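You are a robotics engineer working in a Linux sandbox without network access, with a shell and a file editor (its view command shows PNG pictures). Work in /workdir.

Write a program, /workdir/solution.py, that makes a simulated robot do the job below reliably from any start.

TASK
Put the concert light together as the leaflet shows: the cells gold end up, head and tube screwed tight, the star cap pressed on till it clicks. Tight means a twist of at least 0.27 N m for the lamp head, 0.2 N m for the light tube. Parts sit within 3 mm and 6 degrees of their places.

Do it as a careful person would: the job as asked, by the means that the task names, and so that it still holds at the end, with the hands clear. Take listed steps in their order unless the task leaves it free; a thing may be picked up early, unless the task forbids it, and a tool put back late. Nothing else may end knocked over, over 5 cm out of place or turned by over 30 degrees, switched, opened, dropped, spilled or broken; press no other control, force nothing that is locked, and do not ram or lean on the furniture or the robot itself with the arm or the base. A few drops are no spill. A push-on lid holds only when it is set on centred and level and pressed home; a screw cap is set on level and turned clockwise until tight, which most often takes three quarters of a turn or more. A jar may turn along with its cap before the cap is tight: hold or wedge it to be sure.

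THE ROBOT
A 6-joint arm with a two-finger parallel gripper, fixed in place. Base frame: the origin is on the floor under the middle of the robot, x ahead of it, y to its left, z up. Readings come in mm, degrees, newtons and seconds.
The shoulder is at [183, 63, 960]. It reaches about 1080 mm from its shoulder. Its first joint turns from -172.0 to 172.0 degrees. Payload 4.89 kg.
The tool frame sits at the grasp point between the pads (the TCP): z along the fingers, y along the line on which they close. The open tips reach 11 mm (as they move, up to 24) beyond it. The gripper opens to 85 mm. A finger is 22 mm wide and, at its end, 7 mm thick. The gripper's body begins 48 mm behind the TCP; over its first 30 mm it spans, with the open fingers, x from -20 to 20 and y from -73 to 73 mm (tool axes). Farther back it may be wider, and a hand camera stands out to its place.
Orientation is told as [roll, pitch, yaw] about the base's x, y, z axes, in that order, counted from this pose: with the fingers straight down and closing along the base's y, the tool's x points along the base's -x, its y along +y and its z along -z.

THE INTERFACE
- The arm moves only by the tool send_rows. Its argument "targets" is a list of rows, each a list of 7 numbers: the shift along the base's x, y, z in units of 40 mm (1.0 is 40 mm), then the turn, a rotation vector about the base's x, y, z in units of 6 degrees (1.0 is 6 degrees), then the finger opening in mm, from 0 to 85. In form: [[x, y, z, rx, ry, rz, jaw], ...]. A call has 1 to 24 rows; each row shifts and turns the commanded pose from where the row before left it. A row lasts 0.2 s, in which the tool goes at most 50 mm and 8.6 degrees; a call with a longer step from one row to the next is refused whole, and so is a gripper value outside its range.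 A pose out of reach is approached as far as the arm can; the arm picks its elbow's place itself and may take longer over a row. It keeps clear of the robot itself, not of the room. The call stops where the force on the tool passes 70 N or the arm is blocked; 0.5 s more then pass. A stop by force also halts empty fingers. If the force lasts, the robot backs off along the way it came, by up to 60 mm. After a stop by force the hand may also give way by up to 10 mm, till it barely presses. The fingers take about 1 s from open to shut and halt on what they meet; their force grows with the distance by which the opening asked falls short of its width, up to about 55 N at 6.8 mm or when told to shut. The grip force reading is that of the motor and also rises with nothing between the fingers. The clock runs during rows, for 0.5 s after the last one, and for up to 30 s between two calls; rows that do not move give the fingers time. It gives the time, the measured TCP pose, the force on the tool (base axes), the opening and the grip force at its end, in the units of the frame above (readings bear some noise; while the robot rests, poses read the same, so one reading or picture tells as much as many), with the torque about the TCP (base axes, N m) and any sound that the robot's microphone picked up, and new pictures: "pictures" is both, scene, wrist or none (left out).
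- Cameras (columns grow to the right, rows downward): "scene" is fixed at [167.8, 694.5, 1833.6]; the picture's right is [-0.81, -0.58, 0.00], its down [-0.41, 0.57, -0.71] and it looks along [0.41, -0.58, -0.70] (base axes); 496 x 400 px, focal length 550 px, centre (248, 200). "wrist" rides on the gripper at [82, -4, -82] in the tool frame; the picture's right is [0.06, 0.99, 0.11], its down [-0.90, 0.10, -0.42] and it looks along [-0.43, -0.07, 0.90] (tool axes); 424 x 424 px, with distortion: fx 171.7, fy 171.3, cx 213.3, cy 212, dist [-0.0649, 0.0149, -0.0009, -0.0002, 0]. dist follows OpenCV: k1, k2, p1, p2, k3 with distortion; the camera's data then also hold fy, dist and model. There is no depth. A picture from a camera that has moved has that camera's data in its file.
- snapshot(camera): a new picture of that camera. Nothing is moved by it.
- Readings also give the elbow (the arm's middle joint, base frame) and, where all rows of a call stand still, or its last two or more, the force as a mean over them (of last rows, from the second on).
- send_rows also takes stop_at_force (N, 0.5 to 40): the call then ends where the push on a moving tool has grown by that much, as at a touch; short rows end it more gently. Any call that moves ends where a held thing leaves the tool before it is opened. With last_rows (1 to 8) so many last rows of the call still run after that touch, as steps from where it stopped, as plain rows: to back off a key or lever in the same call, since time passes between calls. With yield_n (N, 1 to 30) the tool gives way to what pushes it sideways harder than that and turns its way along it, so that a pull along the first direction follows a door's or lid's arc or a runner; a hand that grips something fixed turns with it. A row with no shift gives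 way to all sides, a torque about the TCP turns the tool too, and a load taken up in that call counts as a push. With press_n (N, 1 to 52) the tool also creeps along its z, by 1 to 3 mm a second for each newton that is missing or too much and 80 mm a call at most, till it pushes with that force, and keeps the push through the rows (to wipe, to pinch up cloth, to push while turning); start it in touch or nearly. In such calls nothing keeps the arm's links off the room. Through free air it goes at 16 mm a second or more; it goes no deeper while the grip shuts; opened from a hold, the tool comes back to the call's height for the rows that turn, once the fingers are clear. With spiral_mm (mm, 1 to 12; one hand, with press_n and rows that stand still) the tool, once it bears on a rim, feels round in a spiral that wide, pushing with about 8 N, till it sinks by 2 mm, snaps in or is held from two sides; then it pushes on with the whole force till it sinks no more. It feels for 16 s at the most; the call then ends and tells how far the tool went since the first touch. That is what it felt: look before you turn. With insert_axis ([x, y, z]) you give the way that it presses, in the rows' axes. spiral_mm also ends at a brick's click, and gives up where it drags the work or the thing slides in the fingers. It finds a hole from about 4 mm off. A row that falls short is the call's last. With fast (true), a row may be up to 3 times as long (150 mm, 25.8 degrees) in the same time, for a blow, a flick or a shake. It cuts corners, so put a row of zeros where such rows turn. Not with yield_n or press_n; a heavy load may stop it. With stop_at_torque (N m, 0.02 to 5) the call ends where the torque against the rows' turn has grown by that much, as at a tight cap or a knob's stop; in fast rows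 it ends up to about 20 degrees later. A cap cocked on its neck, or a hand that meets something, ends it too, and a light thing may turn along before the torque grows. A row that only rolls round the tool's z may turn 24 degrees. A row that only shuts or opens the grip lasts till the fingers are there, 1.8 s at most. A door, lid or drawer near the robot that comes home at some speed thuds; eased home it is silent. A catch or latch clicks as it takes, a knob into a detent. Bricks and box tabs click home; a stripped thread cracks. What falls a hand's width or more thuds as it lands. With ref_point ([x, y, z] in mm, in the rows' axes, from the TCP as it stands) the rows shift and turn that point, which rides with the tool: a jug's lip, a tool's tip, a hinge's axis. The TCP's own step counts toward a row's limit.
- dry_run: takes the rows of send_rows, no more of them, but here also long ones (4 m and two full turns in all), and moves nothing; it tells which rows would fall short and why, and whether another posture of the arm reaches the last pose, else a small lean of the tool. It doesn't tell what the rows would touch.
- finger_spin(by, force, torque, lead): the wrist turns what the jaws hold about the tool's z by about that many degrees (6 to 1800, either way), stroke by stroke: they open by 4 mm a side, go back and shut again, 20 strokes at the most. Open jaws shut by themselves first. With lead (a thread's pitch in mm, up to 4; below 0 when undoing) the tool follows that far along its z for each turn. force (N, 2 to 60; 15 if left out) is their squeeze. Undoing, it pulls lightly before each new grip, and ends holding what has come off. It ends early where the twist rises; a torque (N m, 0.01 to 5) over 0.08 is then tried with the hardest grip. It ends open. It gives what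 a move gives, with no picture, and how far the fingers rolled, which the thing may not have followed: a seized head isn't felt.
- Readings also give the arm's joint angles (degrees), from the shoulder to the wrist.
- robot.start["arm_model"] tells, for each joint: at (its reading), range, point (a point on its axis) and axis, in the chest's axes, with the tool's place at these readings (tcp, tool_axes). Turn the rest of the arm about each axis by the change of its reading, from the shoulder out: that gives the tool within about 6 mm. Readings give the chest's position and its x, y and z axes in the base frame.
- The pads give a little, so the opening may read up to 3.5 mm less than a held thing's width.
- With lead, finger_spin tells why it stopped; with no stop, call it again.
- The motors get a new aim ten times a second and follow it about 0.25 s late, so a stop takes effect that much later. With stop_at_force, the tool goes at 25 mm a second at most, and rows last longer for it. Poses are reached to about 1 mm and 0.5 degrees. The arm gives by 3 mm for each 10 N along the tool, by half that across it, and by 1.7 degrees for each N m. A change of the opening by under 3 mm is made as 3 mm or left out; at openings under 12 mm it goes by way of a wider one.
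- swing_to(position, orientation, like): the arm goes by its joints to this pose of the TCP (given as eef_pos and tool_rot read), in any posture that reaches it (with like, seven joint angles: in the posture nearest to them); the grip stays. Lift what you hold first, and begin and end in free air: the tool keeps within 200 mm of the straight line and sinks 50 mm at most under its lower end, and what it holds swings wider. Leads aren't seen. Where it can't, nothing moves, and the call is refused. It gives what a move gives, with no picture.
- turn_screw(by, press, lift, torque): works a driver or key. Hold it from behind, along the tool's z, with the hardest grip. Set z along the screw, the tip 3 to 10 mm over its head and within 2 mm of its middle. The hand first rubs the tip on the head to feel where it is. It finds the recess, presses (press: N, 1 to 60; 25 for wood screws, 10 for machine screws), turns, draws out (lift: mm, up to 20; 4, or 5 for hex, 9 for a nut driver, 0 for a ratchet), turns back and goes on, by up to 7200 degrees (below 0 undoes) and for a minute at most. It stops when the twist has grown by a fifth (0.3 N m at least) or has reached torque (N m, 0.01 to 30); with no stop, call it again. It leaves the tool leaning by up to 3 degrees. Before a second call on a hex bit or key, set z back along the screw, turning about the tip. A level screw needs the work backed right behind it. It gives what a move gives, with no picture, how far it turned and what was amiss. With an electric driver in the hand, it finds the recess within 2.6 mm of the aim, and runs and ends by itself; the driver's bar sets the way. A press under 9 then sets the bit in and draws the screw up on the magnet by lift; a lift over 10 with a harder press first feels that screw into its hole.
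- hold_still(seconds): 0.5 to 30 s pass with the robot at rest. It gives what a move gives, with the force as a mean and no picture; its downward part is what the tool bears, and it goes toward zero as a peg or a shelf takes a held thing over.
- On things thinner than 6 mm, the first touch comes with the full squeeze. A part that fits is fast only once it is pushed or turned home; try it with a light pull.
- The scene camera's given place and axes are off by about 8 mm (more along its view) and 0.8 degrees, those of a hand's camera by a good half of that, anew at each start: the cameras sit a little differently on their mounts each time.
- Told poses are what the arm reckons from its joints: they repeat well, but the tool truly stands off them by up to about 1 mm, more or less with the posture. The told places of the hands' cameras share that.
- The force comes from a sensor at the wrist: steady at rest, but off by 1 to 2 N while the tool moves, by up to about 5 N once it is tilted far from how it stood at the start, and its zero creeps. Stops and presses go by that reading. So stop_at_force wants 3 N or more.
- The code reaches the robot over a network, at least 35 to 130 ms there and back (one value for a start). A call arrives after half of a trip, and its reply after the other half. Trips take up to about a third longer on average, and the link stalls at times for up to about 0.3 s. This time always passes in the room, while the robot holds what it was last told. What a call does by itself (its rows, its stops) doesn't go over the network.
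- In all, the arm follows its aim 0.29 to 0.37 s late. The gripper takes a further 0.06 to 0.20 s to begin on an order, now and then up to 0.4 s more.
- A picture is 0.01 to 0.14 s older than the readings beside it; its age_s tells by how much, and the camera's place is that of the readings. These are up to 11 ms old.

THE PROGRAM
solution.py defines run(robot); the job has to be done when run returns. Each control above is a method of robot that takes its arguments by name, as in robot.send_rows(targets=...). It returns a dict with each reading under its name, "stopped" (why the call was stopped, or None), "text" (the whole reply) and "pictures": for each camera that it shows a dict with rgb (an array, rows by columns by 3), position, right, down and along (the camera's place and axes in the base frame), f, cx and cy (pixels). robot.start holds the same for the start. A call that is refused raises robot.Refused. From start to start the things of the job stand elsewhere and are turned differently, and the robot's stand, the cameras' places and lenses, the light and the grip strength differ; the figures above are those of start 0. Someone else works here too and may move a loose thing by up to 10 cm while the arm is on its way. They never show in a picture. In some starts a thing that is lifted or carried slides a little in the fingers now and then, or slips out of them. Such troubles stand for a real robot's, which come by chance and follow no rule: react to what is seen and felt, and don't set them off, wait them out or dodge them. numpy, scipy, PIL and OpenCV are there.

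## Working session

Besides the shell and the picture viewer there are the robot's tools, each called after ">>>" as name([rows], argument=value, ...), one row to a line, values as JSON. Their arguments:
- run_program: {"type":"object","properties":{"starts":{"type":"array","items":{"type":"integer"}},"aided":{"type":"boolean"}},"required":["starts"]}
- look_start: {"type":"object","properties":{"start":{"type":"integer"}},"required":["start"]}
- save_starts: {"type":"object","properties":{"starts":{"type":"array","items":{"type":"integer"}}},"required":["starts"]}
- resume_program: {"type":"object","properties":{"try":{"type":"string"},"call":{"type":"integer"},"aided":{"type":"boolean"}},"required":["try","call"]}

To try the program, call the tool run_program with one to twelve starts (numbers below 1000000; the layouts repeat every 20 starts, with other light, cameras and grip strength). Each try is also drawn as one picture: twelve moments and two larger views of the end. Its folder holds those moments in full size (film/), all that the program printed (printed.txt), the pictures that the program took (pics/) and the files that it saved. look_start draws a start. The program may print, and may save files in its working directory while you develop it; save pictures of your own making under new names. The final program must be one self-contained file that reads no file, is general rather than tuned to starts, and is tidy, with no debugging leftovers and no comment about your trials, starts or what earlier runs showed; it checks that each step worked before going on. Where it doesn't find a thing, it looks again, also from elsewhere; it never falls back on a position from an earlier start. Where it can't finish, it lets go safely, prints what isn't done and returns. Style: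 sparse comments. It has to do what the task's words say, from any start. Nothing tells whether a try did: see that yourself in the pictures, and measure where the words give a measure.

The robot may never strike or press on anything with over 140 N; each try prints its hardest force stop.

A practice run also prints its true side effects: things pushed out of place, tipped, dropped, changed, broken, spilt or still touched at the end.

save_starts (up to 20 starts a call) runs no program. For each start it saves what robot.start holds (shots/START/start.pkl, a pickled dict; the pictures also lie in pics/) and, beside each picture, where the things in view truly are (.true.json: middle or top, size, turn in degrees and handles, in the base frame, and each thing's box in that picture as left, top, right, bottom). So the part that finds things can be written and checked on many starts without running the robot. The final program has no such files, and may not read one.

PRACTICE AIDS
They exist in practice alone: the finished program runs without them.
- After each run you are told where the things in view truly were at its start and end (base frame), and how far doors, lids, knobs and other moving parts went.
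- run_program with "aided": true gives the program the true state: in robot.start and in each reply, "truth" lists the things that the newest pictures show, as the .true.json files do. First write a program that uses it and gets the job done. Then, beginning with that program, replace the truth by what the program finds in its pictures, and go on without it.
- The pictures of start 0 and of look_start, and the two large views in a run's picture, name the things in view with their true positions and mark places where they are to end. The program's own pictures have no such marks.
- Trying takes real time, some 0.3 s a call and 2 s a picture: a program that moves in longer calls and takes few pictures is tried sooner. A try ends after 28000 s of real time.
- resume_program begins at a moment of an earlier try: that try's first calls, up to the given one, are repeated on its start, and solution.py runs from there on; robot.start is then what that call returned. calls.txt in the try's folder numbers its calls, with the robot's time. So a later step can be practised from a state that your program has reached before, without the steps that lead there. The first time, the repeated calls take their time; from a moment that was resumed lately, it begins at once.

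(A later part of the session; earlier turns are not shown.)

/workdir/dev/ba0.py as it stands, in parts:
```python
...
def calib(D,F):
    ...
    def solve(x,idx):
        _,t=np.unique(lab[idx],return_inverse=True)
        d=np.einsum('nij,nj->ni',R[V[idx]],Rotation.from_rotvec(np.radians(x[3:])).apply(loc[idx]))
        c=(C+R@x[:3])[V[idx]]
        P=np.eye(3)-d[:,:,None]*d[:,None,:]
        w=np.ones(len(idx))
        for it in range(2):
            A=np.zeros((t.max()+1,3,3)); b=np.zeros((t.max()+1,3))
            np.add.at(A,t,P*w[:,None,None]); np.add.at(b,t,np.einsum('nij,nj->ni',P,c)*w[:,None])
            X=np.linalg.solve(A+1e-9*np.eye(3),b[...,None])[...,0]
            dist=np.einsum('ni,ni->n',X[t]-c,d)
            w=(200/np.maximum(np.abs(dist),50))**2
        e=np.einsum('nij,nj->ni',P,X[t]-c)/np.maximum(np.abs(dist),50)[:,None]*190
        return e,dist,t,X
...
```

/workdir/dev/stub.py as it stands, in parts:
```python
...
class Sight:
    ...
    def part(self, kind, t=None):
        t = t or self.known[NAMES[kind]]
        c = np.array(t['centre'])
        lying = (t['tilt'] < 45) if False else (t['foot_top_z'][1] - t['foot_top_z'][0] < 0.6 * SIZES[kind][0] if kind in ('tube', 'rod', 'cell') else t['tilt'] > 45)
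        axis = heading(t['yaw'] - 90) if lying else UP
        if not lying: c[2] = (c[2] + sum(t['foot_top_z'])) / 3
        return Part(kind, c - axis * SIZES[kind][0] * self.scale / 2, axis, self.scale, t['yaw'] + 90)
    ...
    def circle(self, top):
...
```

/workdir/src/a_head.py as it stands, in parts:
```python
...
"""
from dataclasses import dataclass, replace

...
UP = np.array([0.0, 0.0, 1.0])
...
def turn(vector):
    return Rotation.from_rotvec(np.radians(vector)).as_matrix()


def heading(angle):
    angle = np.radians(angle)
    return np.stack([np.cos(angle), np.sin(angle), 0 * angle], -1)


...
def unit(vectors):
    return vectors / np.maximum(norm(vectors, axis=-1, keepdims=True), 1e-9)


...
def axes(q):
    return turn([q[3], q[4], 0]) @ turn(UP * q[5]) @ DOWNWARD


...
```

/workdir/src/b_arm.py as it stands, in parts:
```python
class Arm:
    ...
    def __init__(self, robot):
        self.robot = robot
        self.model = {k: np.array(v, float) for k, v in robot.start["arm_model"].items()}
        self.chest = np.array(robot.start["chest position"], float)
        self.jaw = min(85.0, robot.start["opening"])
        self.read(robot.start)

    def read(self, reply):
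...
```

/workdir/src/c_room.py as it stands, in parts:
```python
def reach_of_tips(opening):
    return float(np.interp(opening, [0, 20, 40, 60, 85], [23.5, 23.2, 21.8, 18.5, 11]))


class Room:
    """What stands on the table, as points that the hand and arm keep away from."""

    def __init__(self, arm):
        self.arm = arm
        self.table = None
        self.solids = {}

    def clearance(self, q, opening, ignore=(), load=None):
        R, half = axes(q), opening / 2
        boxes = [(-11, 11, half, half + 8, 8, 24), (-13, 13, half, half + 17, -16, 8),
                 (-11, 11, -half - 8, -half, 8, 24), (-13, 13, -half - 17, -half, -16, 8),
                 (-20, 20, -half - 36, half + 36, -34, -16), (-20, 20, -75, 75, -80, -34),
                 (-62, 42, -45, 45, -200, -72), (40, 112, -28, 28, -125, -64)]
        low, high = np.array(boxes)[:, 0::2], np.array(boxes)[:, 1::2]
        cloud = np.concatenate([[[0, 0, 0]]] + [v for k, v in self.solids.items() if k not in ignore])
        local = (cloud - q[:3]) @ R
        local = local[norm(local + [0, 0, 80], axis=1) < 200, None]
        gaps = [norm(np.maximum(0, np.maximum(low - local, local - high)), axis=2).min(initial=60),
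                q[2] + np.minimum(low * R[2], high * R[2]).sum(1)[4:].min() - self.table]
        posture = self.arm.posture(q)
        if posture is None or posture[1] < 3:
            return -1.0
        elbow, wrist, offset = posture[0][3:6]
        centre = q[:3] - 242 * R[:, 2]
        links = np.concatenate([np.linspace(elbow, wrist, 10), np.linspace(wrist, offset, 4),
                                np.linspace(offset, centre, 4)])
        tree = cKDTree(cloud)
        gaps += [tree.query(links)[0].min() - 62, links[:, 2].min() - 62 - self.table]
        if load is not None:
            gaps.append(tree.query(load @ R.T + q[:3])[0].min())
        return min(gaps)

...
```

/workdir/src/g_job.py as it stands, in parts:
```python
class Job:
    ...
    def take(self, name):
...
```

View /workdir/pics/m1.png

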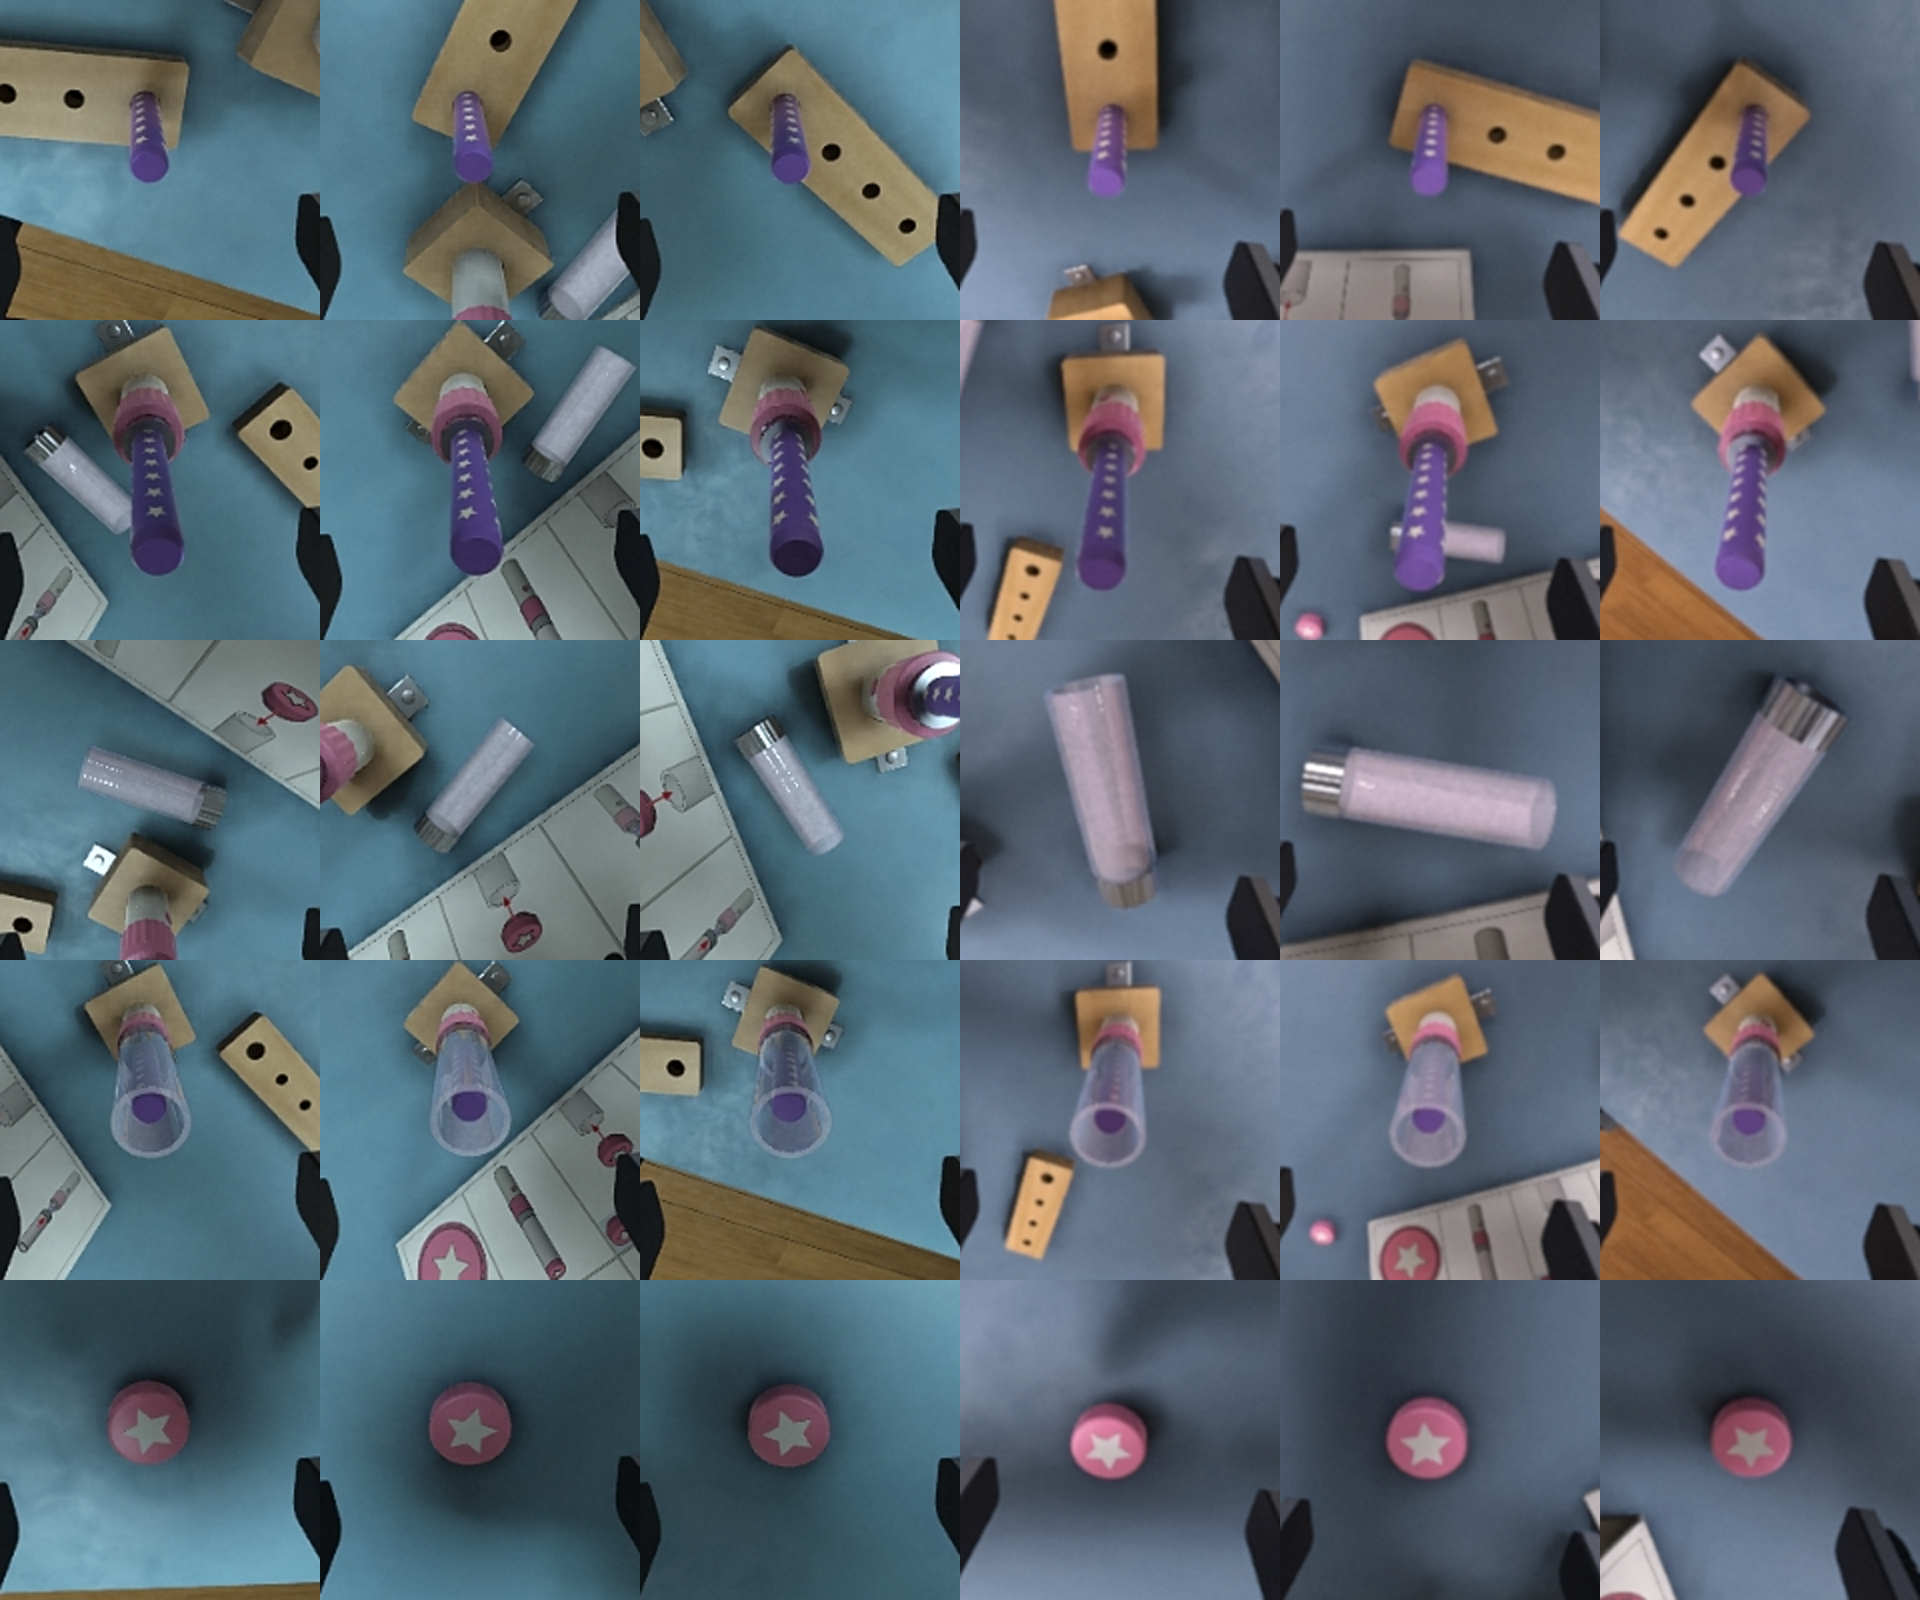

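View /workdir/pics/m2.png

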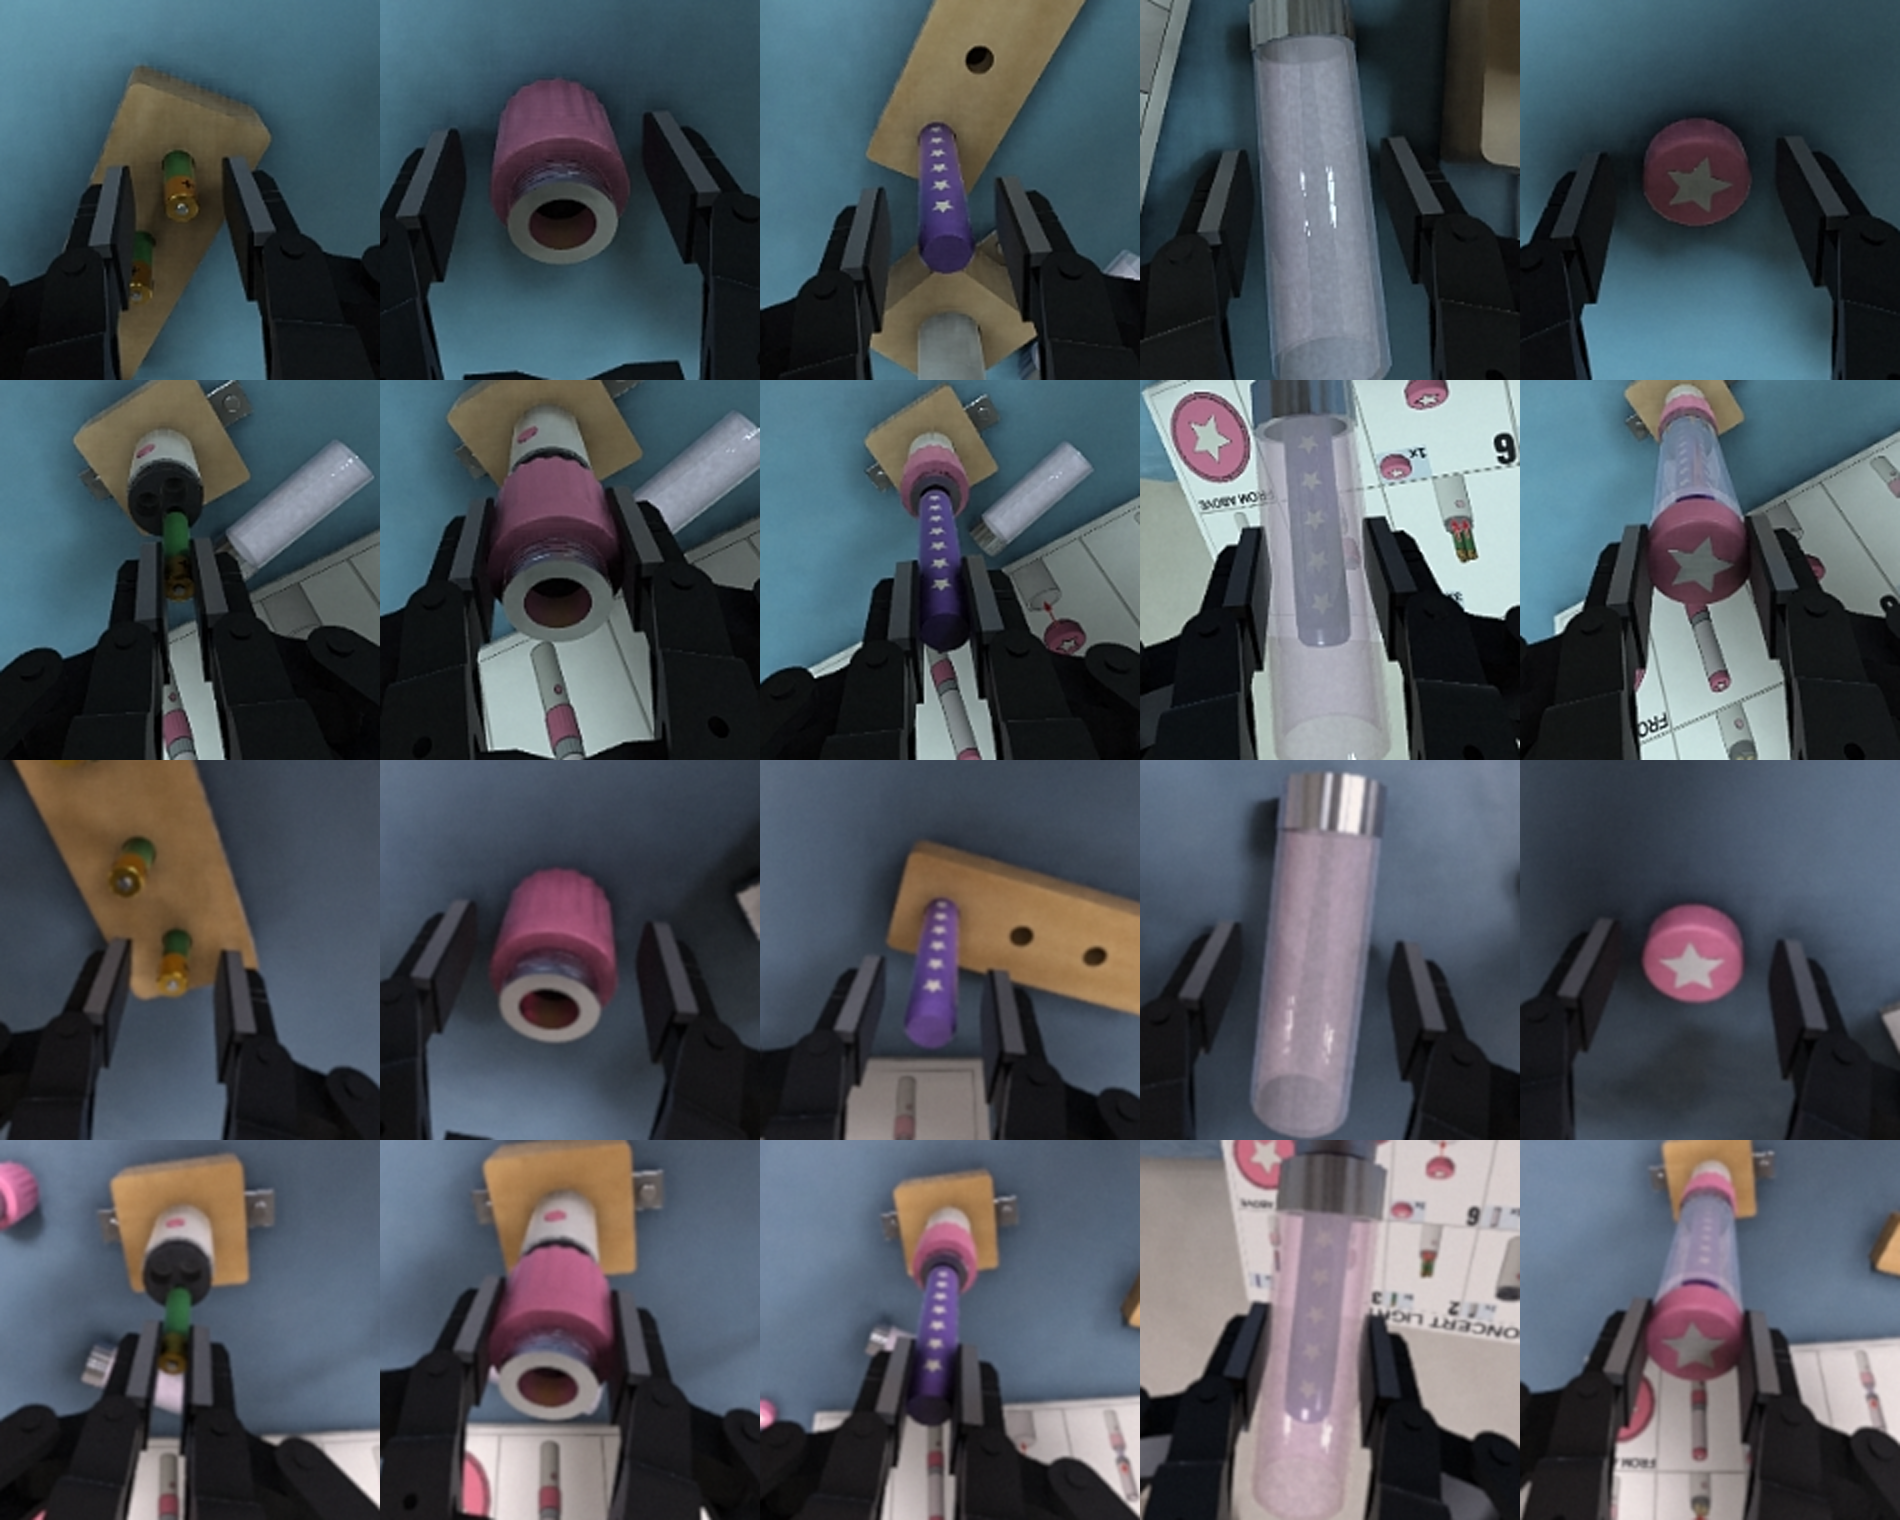

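```bash
cd /workdir && python - <<'E'
import pickle
d=pickle.load(open('runs/043_start7/000_survey.pkl','rb'))
print({k:v for k,v in d['pic'].items() if k!='rgb'})
s=open('src/c_room.py').read()
s=s.replace('''class Room:''','''def hand_boxes(opening):
    """The least and greatest corners, in tool axes, of the fingers, their links, the palm, wrist and camera."""
    half, tip = opening / 2, reach_of_tips(opening)
    finger = [(-11, 11, half, half + 8, tip - 16, tip), (-13, 13, half, half + 17, tip - 38, tip - 16),
              (-20, 20, half, half + 34, -48, tip - 38)]
    boxes = np.array(finger + [(a, b, -d, -c, e, f) for a, b, c, d, e, f in finger]
                     + [(-20, 20, -73, 73, -80, -44), (-62, 42, -45, 45, -200, -72), (40, 112, -28, 28, -125, -64)])
    return boxes[:, 0::2], boxes[:, 1::2]


class Room:''')
a=s.index("        R, half = axes(q), opening / 2"); b=s.index("        cloud = np.conc")
s=s[:a]+"        R, (low, high) = axes(q), hand_boxes(opening)\n"+s[b:]
s=s.replace(".sum(1)[4:].min()",".sum(1)[6:].min()")
open('src/c_room.py','w').write(s)
E
cat > src/e_view.py <<'E'
class View:
    """A picture of the hand's camera and the place from which it was taken."""

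    def __init__(self, picture, arm, mount):
        self.rgb = np.ascontiguousarray(picture["rgb"], np.uint8)
        self.K = np.array([[picture["f"], 0, picture["cx"]], [0, picture["fy"], picture["cy"]], [0, 0, 1]])
        self.dist = np.array(picture["dist"], float)
        self.told = np.array(picture["position"], float)
        self.told_frame = Rotation.from_matrix([picture[k] for k in ("right", "down", "along")]).as_matrix()
        self.p, self.R, self.opening = arm.p, arm.R, arm.opening
        self.remount(mount)

    def remount(self, mount):
        self.eye = self.told + mount[:3] @ self.told_frame
        self.frame = turn(mount[3:]).T @ self.told_frame
        self.free = np.ones(self.rgb.shape[:2], np.float32)
        for low, high in list(zip(*hand_boxes(self.opening)))[:7]:
            corners = np.array(np.meshgrid(*zip(low, high))).reshape(3, -1).T
            outline = self.project(corners @ self.R.T + self.p)
            cv2.fillConvexPoly(self.free, cv2.convexHull(outline.round().astype(np.int32)), 0)

    def project(self, points):
        x, y, z = np.moveaxis((points - self.eye) @ self.frame.T, -1, 0)
        z = np.maximum(z, np.hypot(x, y) / 2.2 + 1e-6)
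        x, y = x / z, y / z
        k1, k2, p1, p2, k3 = self.dist
        r = x * x + y * y
        k = 1 + r * (k1 + r * (k2 + r * k3)) + 2 * (p1 * y + p2 * x)
        return np.stack([x * k + p2 * r, y * k + p1 * r], -1) * self.K.diagonal()[:2] + self.K[:2, 2]

    def rays(self, pixels):
        """Directions in the camera's own axes."""
        flat = cv2.undistortPointsIter(pixels.reshape(-1, 1, 2).astype(float), self.K, self.dist, None, None, (3, 30, 1e-6))
        return unit(np.c_[flat[:, 0], np.ones(len(flat))])

    @cached_property
    def features(self):
        grey = cv2.cvtColor(self.rgb, cv2.COLOR_RGB2GRAY)
        grey = cv2.convertScaleAbs(grey, alpha=220 / np.percentile(grey, 99))
        sift = cv2.SIFT_create(900, 4, 0.025, 10, 1.3, enable_precise_upscale=True)
        spots, looks = sift.detectAndCompute(grey, cv2.erode(self.free, np.ones((7, 7))).astype(np.uint8))
        small = np.array([s.size < 9 for s in spots])
        return self.rays(np.array([s.pt for s in spots])[small]), unit(np.sqrt(looks[small]))


def calibrate(views, mount):
    """Finds how the camera truly sits on the hand, and the spots in the room by which that shows."""
    rays = [v.features[0] for v in views]
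    first = np.cumsum([0] + [len(r) for r in rays])
    owner = np.repeat(np.arange(len(views)), np.diff(first))
    frames, eyes = np.array([v.told_frame for v in views])[owner], np.array([v.told for v in views])[owner]
    every = np.concatenate(rays)

    def tracks(slack):
        pairs = []
        for (i, a), (j, b) in combinations(enumerate(views), 2):
            likeness = a.features[1] @ b.features[1].T
            likeness[abs(unit(np.cross(rays[i] @ a.frame, a.eye - b.eye)) @ (rays[j] @ b.frame).T) > slack] = 0.8
            match = likeness.argmax(1)
            second, best = 1 - np.sort(likeness, 1)[:, -2:].T
            good = (likeness.argmax(0)[match] == np.arange(len(match))) & (best < 0.5 * second) & (best < 0.08)
            pairs.append(np.c_[np.flatnonzero(good) + first[i], match[good] + first[j]])
        pairs = np.concatenate(pairs)
        return connected_components(coo_matrix((np.ones(len(pairs)), pairs.T), (len(every),) * 2))[1]

    def cross(mount, chosen):
        spot = np.unique(track[chosen], return_inverse=True)[1]
        way = np.einsum("ni,nij->nj", every[chosen] @ turn(mount[3:]).T, frames[chosen])
        eye = eyes[chosen] + mount[:3] @ frames[chosen]
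        across = np.eye(3) - way[:, :, None] * way[:, None, :]
        depth = np.full(len(chosen), 200.0)
        for _ in range(2):
            total = coo_matrix(((200 / depth) ** 2, (spot, np.arange(len(spot)))))
            points = np.linalg.solve((total @ across.reshape(-1, 9)).reshape(-1, 3, 3) + 1e-9 * np.eye(3),
                                     (total @ np.einsum("nij,nj->ni", across, eye))[..., None])[..., 0]
            depth = np.maximum(((points[spot] - eye) * way).sum(1), 20)
        return np.einsum("nij,nj->ni", across, points[spot] - eye) * 190 / depth[:, None], spot, points

    for slack, limits in ((0.05, (8, 2)), (0.008, (1.5, 1))):
        track = tracks(slack)
        linked = np.flatnonzero(np.bincount(track)[track] > 1)
        for limit in limits:
            miss, spot, _ = cross(mount, linked)
            kept = linked[np.bincount(spot, norm(miss, axis=1) > limit)[spot] == 0]
            mount = least_squares(lambda m: np.r_[cross(m, kept)[0].ravel(), m[:3] / 15], mount,
                                  loss="soft_l1", f_scale=limit / 6, x_scale=[1, 1, 1, 0.2, 0.2, 0.2], ftol=1e-5).x
        for view in views:
            view.remount(mount)
    _, spot, points = cross(mount, kept)
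    return mount, points, np.bincount(spot)


E
sed -i 's/^from dataclasses import dataclass, replace/from dataclasses import dataclass, replace\nfrom functools import cached_property\nfrom itertools import combinations/' src/a_head.py
cat > dev/lib.py <<'E'
import pickle,glob,sys,time,os,json
from types import SimpleNamespace as NS
from PIL import Image
for f in ('a_head','b_arm','c_room','d_part','e_view','f_sight'):
    if os.path.exists(f'/workdir/src/{f}.py'): exec(compile(open(f'/workdir/src/{f}.py').read(),f,'exec'))
np.set_printoptions(precision=2,suppress=True,linewidth=200)
RUNS=sorted(glob.glob('/workdir/runs/04[23]_*'),key=lambda s:int(s.split('start')[1]))
def log(*a): pass
def load(f,mount=np.zeros(6)):
    d=pickle.load(open(f,'rb'))
    v=View(d['pic'],NS(p=d['p'],R=d['R'],opening=d['opening']),mount); v.truth=d['truth']; v.file=f
    return v
def files(run,pat): return sorted(glob.glob(f'{run}/*{pat}*.pkl'))
def save(rows,name='m1'):
    w=max(r.shape[1] for r in rows)
    Image.fromarray(np.vstack([np.pad(r,((0,0),(0,w-r.shape[1]),(0,0))) for r in rows]).astype(np.uint8)).save(f'/workdir/pics/{name}.png')
E
cat > dev/cal1.py <<'E'
from lib import *
from multiprocessing import Pool
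def one(r):
    V=[load(f) for f in files(r,'') if 'survey' in f or 'circle' in f or 'find' in f]
    t=time.time(); m6=calibrate(V[:6],np.zeros(6)); m13=calibrate(V[:13],m6[0]); t=time.time()-t
    V=V[:16]+[v for v in V[16:] if 'fit_cell' not in v.file]
    for v in V: v.remount(m13[0])
    ma=calibrate(V,m13[0])
    print(r[-7:],ma[0],'d6',m6[0]-ma[0],len(m6[1]),'d13',m13[0]-ma[0],len(m13[1]),round(t,1),flush=True)
    return ma[0],m13[0],m6
if __name__=='__main__':
    M=Pool(2).map(one,RUNS,1)
    pickle.dump(dict(zip(RUNS,M)),open('/workdir/dev/mounts.pkl','wb'))
E
cd dev && export OMP_NUM_THREADS=1 OPENBLAS_NUM_THREADS=1 && time python cal1.py | sed 's/  */ /g'
```

```text
{'position': array([ 360.7, -483. , 1208. ]), 'right': array([0.0946, 0.9954, 0.0159]), 'down': array([ 0.9217, -0.0937,  0.3763]), 'along': array([ 0.376 , -0.0209, -0.9263]), 'f': 185.0, 'cx': 216.6, 'cy': 207.1, 'fy': 184.5, 'dist': array([-0.0297,  0.0238, -0.0002, -0.0002,  0.    ]), 'model': 'radial', 'age_s': 0.083}
_start1 [ 1.43 -0.8 4.77 0.26 -0.16 -0.02] d6 [-1.49 0.81 -4.77 0.03 -0.06 -0.03] 196 d13 [-0.27 0.32 -0.76 -0.01 0.05 0. ] 336 0.9
_start0 [ 4.92 0.43 4.75 -0.54 0.07 0.02] d6 [-4.93 -0.42 -4.76 -0.22 -0.02 0.08] 95 d13 [ 0.07 -0.18 1.02 -0.03 0.06 0.04] 180 0.8
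_start3 [-1.91 -0.76 -6.78 0.42 0.21 -0.28] d6 [ 1.27 1.16 6.71 -0.02 -0.06 -0.03] 151 d13 [ 0.31 0.31 -0.62 0.01 -0.01 -0.01] 231 0.7
_start2 [-0.77 3.79 -4.72 -0.18 -0.34 0. ] d6 [ 1.27 -3.95 4.45 0.07 -0.1 -0.01] 151 d13 [ 0.47 0.37 0.06 0.07 -0.07 0.01] 256 0.7
_start5 [ -0.7 0.62 -10.72 0.11 -0.25 0.15] d6 [ 0.7 -0.62 10.7 0.14 -0.1 0.04] 55 d13 [-0.09 0.52 -1.15 0.05 -0.13 0.03] 137 0.7
_start4 [ 5.77 1.11 3.8 -0.46 0.39 -0.12] d6 [-5.02 -1.39 -4.1 0.41 -0.25 -0.15] 163 d13 [ 0.54 0.32 1.34 0.14 -0.11 -0.07] 278 0.8
_start6 [-1.22 3.59 -8.45 0.04 0.07 0.03] d6 [ 1.42 -3.65 8.66 -0.12 -0.07 -0.01] 208 d13 [ 1.24 0.12 0.56 0.01 -0.19 0.01] 367 1.0
_start7 [ 4.4 6.57 1.33 -0.24 0.05 -0.45] d6 [-4.39 -6.58 -1.38 0.11 0.07 -0.01] 96 d13 [-1.34 -1.01 0.67 -0.02 0.19 0. ] 219 0.9
_start9 [ 3.76 4.73 -7.54 0.14 0.02 -0.11] d6 [-3.78 -4.71 7.48 -0.05 0.03 0.01] 86 d13 [ 0.02 -0.12 0.19 -0.02 0. -0. ] 269 0.8
_start8 [ -1.56 -2.52 -11.34 -0.26 -0.1 0.16] d6 [43.26 2.45 11.58 0.07 0.59 -0.07] 158 d13 [ 4.41 0.49 -2.58 0.03 0.41 -0.07] 262 0.9
start10 [ 0.84 4.61 -4.55 -0.02 0.28 -0.38] d6 [-0.93 -4.63 4.33 -0.03 0.01 -0.05] 161 d13 [-0.23 -0.09 -0.91 -0.05 0.05 -0.04] 373 0.8
start11 [ 0.34 4.86 -7.09 0.06 0.05 -0.14] d6 [-0.79 -4.54 7.13 -0.04 0.05 0.04] 168 d13 [-0.12 0.37 -0.54 0.03 0.06 -0.01] 352 1.1
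start12 [ 4.76 -5.65 -7.06 0.03 -0.2 -0.14] d6 [-4.3 5.4 7.39 0.03 0.05 -0.05] 196 d13 [-0.47 -0.64 -0.31 -0.1 0.12 -0. ] 489 1.2
start13 [-1.95 3.53 -4.84 -0.48 -0.13 0.12] d6 [ 1.96 -3.52 4.91 0.04 0.04 -0.01] 154 d13 [ 0.07 -0.06 0.03 -0.04 -0. 0.07] 326 1.1
start15 [ 0.41 0.08 -12.1 0. 0.71 -0.27] d6 [-0.59 -0.48 10.09 -0.19 -0.11 -0.06] 186 d13 [ 0.18 -0.6 0.4 -0.09 0.01 -0.03] 350 1.2
start14 [ 2.86 1.36 8.28 -0.34 -0.03 0.13] d6 [-2.85 -1.34 -8.32 -0. -0.18 -0.06] 168 d13 [ 0.1 0.06 -0.58 0.03 0.04 0.01] 402 1.1
start16 [ 4.03 4.92 0.38 0.05 0.23 -0.11] d6 [-4.47 -4.4 -0.07 -0.13 -0.05 -0.01] 126 d13 [-0.18 -0.17 0.13 -0.03 0.02 -0.02] 266 1.0
start17 [ 2.22 1.18 -2.54 -0.39 -0.11 0.19] d6 [-2.2 -1.12 2.58 0.47 -0.28 -0.06] 163 d13 [-0. 0.36 0.71 0.19 -0.09 -0.01] 272 1.0
start18 [ 3.38 4.21 12.41 0.14 -0.31 -0.42] d6 [ -3.81 -3.87 -10.63 -0.15 -0.06 -0.02] 118 d13 [-0.22 -0.32 -0.2 -0.11 0.04 -0.09] 255 0.9
start19 [ 1.57 0.65 3.27 -0.1 -0.15 -0.39] d6 [-1.5 -0.62 -3.81 -0.19 -0.15 -0.02] 161 d13 [-1.21 -1.92 1.75 -0.16 0.08 -0.03] 353 1.1
real	0m37.785s
user	1m4.534s
sys	0m3.698s
```

```bash
cd /workdir/dev && cat > fing0.py <<'E'
from lib import *
M=pickle.load(open('mounts.pkl','rb'))
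rows=[]
for r in (RUNS[13],RUNS[12]):
    v=load(files(r,'fit_cap.take.find')[1],M[r][0]); row=[]
    for s in (-1,1):
        h=v.opening/2; tip=11
        c=v.project(np.array([0,s*h,-8])@v.R.T+v.p).round()
        S=8;H=50
        im=cv2.resize(cv2.getRectSubPix((255*(v.rgb/255)**0.6).astype(np.uint8),(2*H+1,2*H+1),tuple(c)),None,fx=S,fy=S,interpolation=cv2.INTER_CUBIC)
        for x in (-11,11):
            for y in (h,h+7):
                for z in (tip,tip-37.5):
                    uv=(v.project(np.array([x,s*y,z])@v.R.T+v.p)-c+H+.5)*S-.5
                    cv2.circle(im,tuple(uv.round().astype(int)),3,(255,0,0),-1)
        row.append(im)
    rows.append(np.hstack(row)); print(v.opening)
save(rows)
E
python fing0.py
```

```text
84.8
85.0
```

View /workdir/pics/m1.png

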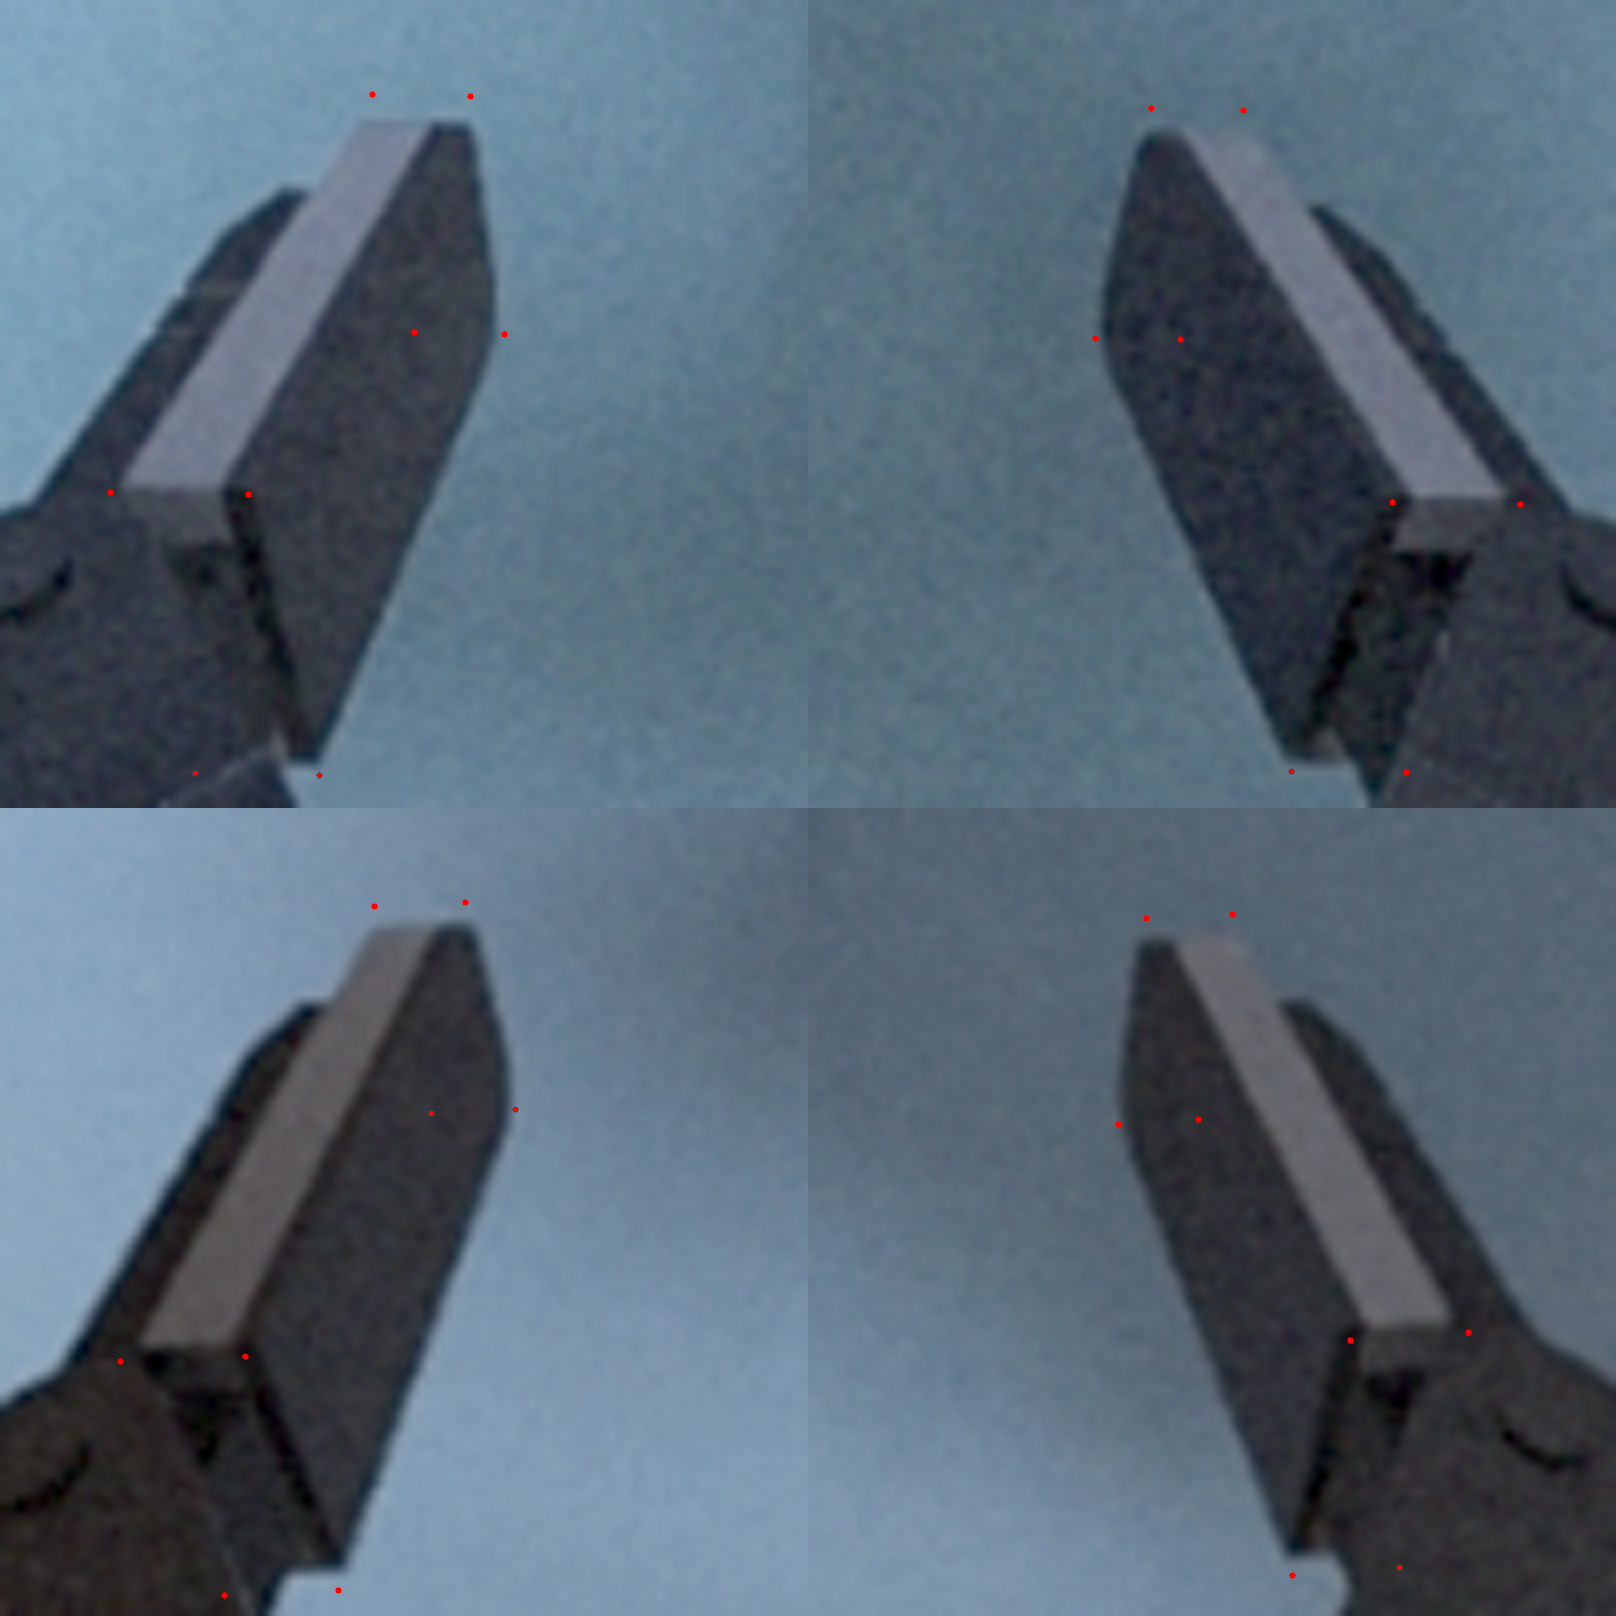

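```bash
cd /workdir && cat > src/d_part.py <<'E'
# At scale 1, from the foot up: where each section ends, its radius and its colour.
SECTIONS = {"cell": [(30.0, 5.2, "green"), (43.2, 5.2, "gold")],
            "rod": [(95.0, 7.9, "purple")],
            "head": [(34.0, 18.8, "pink"), (44.0, 13.5, "metal")],
            "tube": [(15.0, 16.6, "metal"), (108.0, 16.6, "lilac")],
            "cap": [(5.0, 13.5, "pink"), (18.0, 17.0, "pink")],
            "grip": [(78.0, 17.0, "white"), (90.0, 14.85, "black")]}
# The holes in a part's top: how many, how far off its axis, and their radius.
HOLES = {"grip": (3, 7.5, 5.65), "head": (1, 0.0, 8.5), "tube": (1, 0.0, 14.2)}


@dataclass
class Part:
    kind: str
    foot: np.ndarray
    axis: np.ndarray
    scale: float
    spin: float = 0.0
    sunk: float = 0.0

    @property
    def sections(self):
        ends = [0.0] + [s[0] * self.scale for s in SECTIONS[self.kind]]
        return [(a, b, s[1] * self.scale, s[2]) for a, b, s in zip(ends, ends[1:], SECTIONS[self.kind])]

    @property
    def length(self):
        return self.sections[-1][1]

    @property
    def radius(self):
        return max(s[2] for s in self.sections)

    @property
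    def top(self):
        return self.foot + self.axis * self.length

    @property
    def middle(self):
        return self.foot + self.axis * self.length / 2

    @property
    def lying(self):
        return abs(self.axis[2]) < 0.5

    def around(self, angles):
        u = unit(np.cross(UP if self.lying else [0, 1, 0], self.axis))
        return heading(angles)[..., :2] @ [u, np.cross(self.axis, u)]

    def holes(self):
        count, off, _ = HOLES.get(self.kind, (0, 0, 0))
        return self.top + self.around(self.spin + 120.0 * np.arange(count)) * off * self.scale

    def hull(self):
        ring = self.around(np.arange(0, 360, 20)) * self.radius
        return (np.linspace(self.foot, self.top, int(self.length / 7) + 2)[:, None] + ring).reshape(-1, 3)

    def carried(self, R, p):
        return replace(self, foot=R @ self.foot + p, axis=R @ self.axis)

    def varied(self, change):
        """Shifted, tilted about its middle, spun and scaled."""
        axis, scale = turn(change[3:6]) @ self.axis, self.scale + change[7]
        foot = self.middle + change[:3] - axis * self.length / 2 * scale / self.scale
        return replace(self, foot=foot, axis=axis, scale=scale, spin=self.spin + change[6])

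    def outline(self, eye):
        """Points on the rims and flanks as seen from there, and the way that the edge runs at each."""
        off = np.cross(self.axis, np.cross(eye - self.foot, self.axis))
        rims = [(centre, HOLES[self.kind][2] * self.scale) for centre in self.holes()]
        points, ways = [], []
        for a, b, radius, _ in self.sections:
            rims += [(self.foot + self.axis * h, radius) for h in (a, b)]
            near = min(0.9, radius / norm(off))
            heights = np.linspace(a, b, int((b - a) / self.scale / 2.5 + 2.1))[1:-1, None]
            for side in (-1, 1):
                out = near * unit(off) + side * np.sqrt(1 - near ** 2) * np.cross(self.axis, unit(off))
                points.append(self.foot + radius * out + heights * self.axis)
                ways.append(self.axis + 0 * heights)
        for centre, radius in rims:
            out = self.around(np.linspace(0, 360, int(2 * radius / self.scale + 10.15), endpoint=False))
            points.append(centre + radius * out)
            ways.append(np.cross(self.axis, out))
        return np.concatenate(points), np.concatenate(ways)

    def hides(self, points, eye, margin):
        start, way = points - self.foot, unit(eye - points)
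        height, climb = start @ self.axis, way @ self.axis + 1e-9
        start, way = start - np.outer(height, self.axis), way - np.outer(climb, self.axis)
        nearest = -(start * way).sum(1) / ((way * way).sum(1) + 1e-9)
        hidden = np.zeros(len(points), bool)
        for a, b, radius, _ in self.sections:
            low, high = np.sort([(a - height) / climb, (b - height) / climb], axis=0)
            t = np.clip(nearest, np.maximum(low, 0), high)
            hidden |= (high > 0.3) & (norm(start + t[:, None] * way, axis=1) < radius + margin)
        return hidden


E
python - <<'E'
s=open('src/e_view.py').read()
s=s.replace('''    @cached_property
    def features''','''    def edges(self, pixels, normals, reach):
        """The colour edges across a line of points: at which point, how far off it, how strong."""
        steps = np.arange(-reach - 1, reach + 1.01, 0.5)
        strip = sample(self.smooth, pixels[:, None] + steps[:, None] * normals[:, None], cv2.INTER_CUBIC)
        slope = norm(strip[:, 2:] - strip[:, :-2], axis=2)
        i, k = np.nonzero((slope[:, 1:-1] > slope[:, :-2]) & (slope[:, 1:-1] >= slope[:, 2:]))
        before, peak, after = slope[i, k], slope[i, k + 1], slope[i, k + 2]
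        offset = steps[k + 2] + 0.25 * (after - before) / (2 * peak - before - after)
        contrast = (peak / (strip[i, k + 2].mean(1) + 40) / 0.13) ** 2
        return i, offset, contrast / (1 + contrast)

    @cached_property
    def smooth(self):
        return cv2.GaussianBlur(self.rgb.astype(np.float32), (0, 0), 0.7)

    @cached_property
    def features''')
s='''def sample(image, pixels, how=cv2.INTER_LINEAR):
    grid = pixels.reshape(-1, *pixels.shape[-2:]).astype(np.float32)
    return cv2.remap(image, grid, None, how).reshape(pixels.shape[:-1] + image.shape[2:])


'''+s+'''def snap(views, lines, shown, freedom, reach):
    """Fits drawn lines to the edges in pictures. Gives the change and the share of the lines that lies on an edge.

    lines(view, change) gives pixels and their neighbours along the lines; each row of freedom is a likely change.
    """
    x = np.zeros(len(freedom))
    for widths in (np.geomspace(reach / 2, 0.6, 12), [0.8, 0.6, 0.5, 0.5, 0.5]):
        slopes, found, count = [], [], 0
        for view in views:
            pixels, ahead = lines(view, x @ freedom)
            seen = shown(view, x @ freedom)
            normals = unit(ahead - pixels)[:, ::-1] * [1, -1]
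            if seen.any():
                i, offset, strength = view.edges(pixels[seen], normals[seen], 2 * widths[0] + 0.5)
                found.append((i + count, offset, strength))
                slopes.append([((lines(view, x @ freedom + row / 20)[0] - pixels) * normals).sum(1)[seen] * 20 for row in freedom])
                count += seen.sum()
        if count < 20:
            return x @ freedom, 0.0
        i, offset, strength = (np.concatenate(c) for c in zip(*found))
        J, step = np.hstack(slopes).T[i], 0 * x
        for width in widths:
            weight = strength * np.exp(-0.5 * ((offset - J @ step) / width) ** 2)
            weight /= np.bincount(i, weight)[i] + 0.25
            step = np.linalg.solve((J.T * weight) @ J + np.eye(len(x)), J.T @ (weight * offset) - x)
        x = x + step
    return x @ freedom, weight.sum() / count


def fit(part, views, freedom, reach=6, others=()):
    def lines(view, change):
        points, ways = part.varied(change).outline(view.eye)
        return view.project(points), view.project(points + 0.2 * ways)

    def shown(view, change):
        now = part.varied(change)
        points = now.outline(view.eye)[0]
        hidden = now.hides(points, view.eye, -0.15) | ((points - now.foot) @ now.axis < now.sunk - 0.01)
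        for other in others:
            hidden |= other.hides(points, view.eye, 0.8)
        return ~hidden & (sample(view.free, view.project(points)) > 0.99)

    change, support = snap(views, lines, shown, freedom, reach)
    return part.varied(change), support


def loose(across=0.0, up=0.0, tilt=0.0, swing=0.0, spin=0.0, scale=0.0):
    rows = np.diag([across, across, up, tilt, tilt, swing, spin, scale])
    return rows[rows.any(1)]


'''
open('src/e_view.py','w').write(s)
E
cd dev && cat > fing1.py <<'E'
from lib import *
M=pickle.load(open('mounts.pkl','rb'))
# mean rectified silhouette on planes x=const of the tool frame
rows=[]
for x in (-11,11):
    acc=[]
    for r in RUNS:
        V=[load(f,M[r][0]) for f in files(r,'survey')[:6]]; v=V[0]
        g=np.mean([u.rgb.mean(2) for u in V],0).astype(np.float32)
        y,z=np.meshgrid(np.arange(-70,70,.1),np.arange(20,-60,-.1))
        acc.append(sample(g,v.project(np.stack([0*y+x,y,z],-1)@v.R.T+v.p),cv2.INTER_CUBIC))
    im=np.dstack([255*(np.mean(acc,0).clip(0,170)/170)**.6]*3)
    im[::100,::10]=[255,0,0]; im[::10,::100]=[255,0,0]
    rows.append(im)
save(rows)
E
python fing1.py
```

```text
(no output)
```

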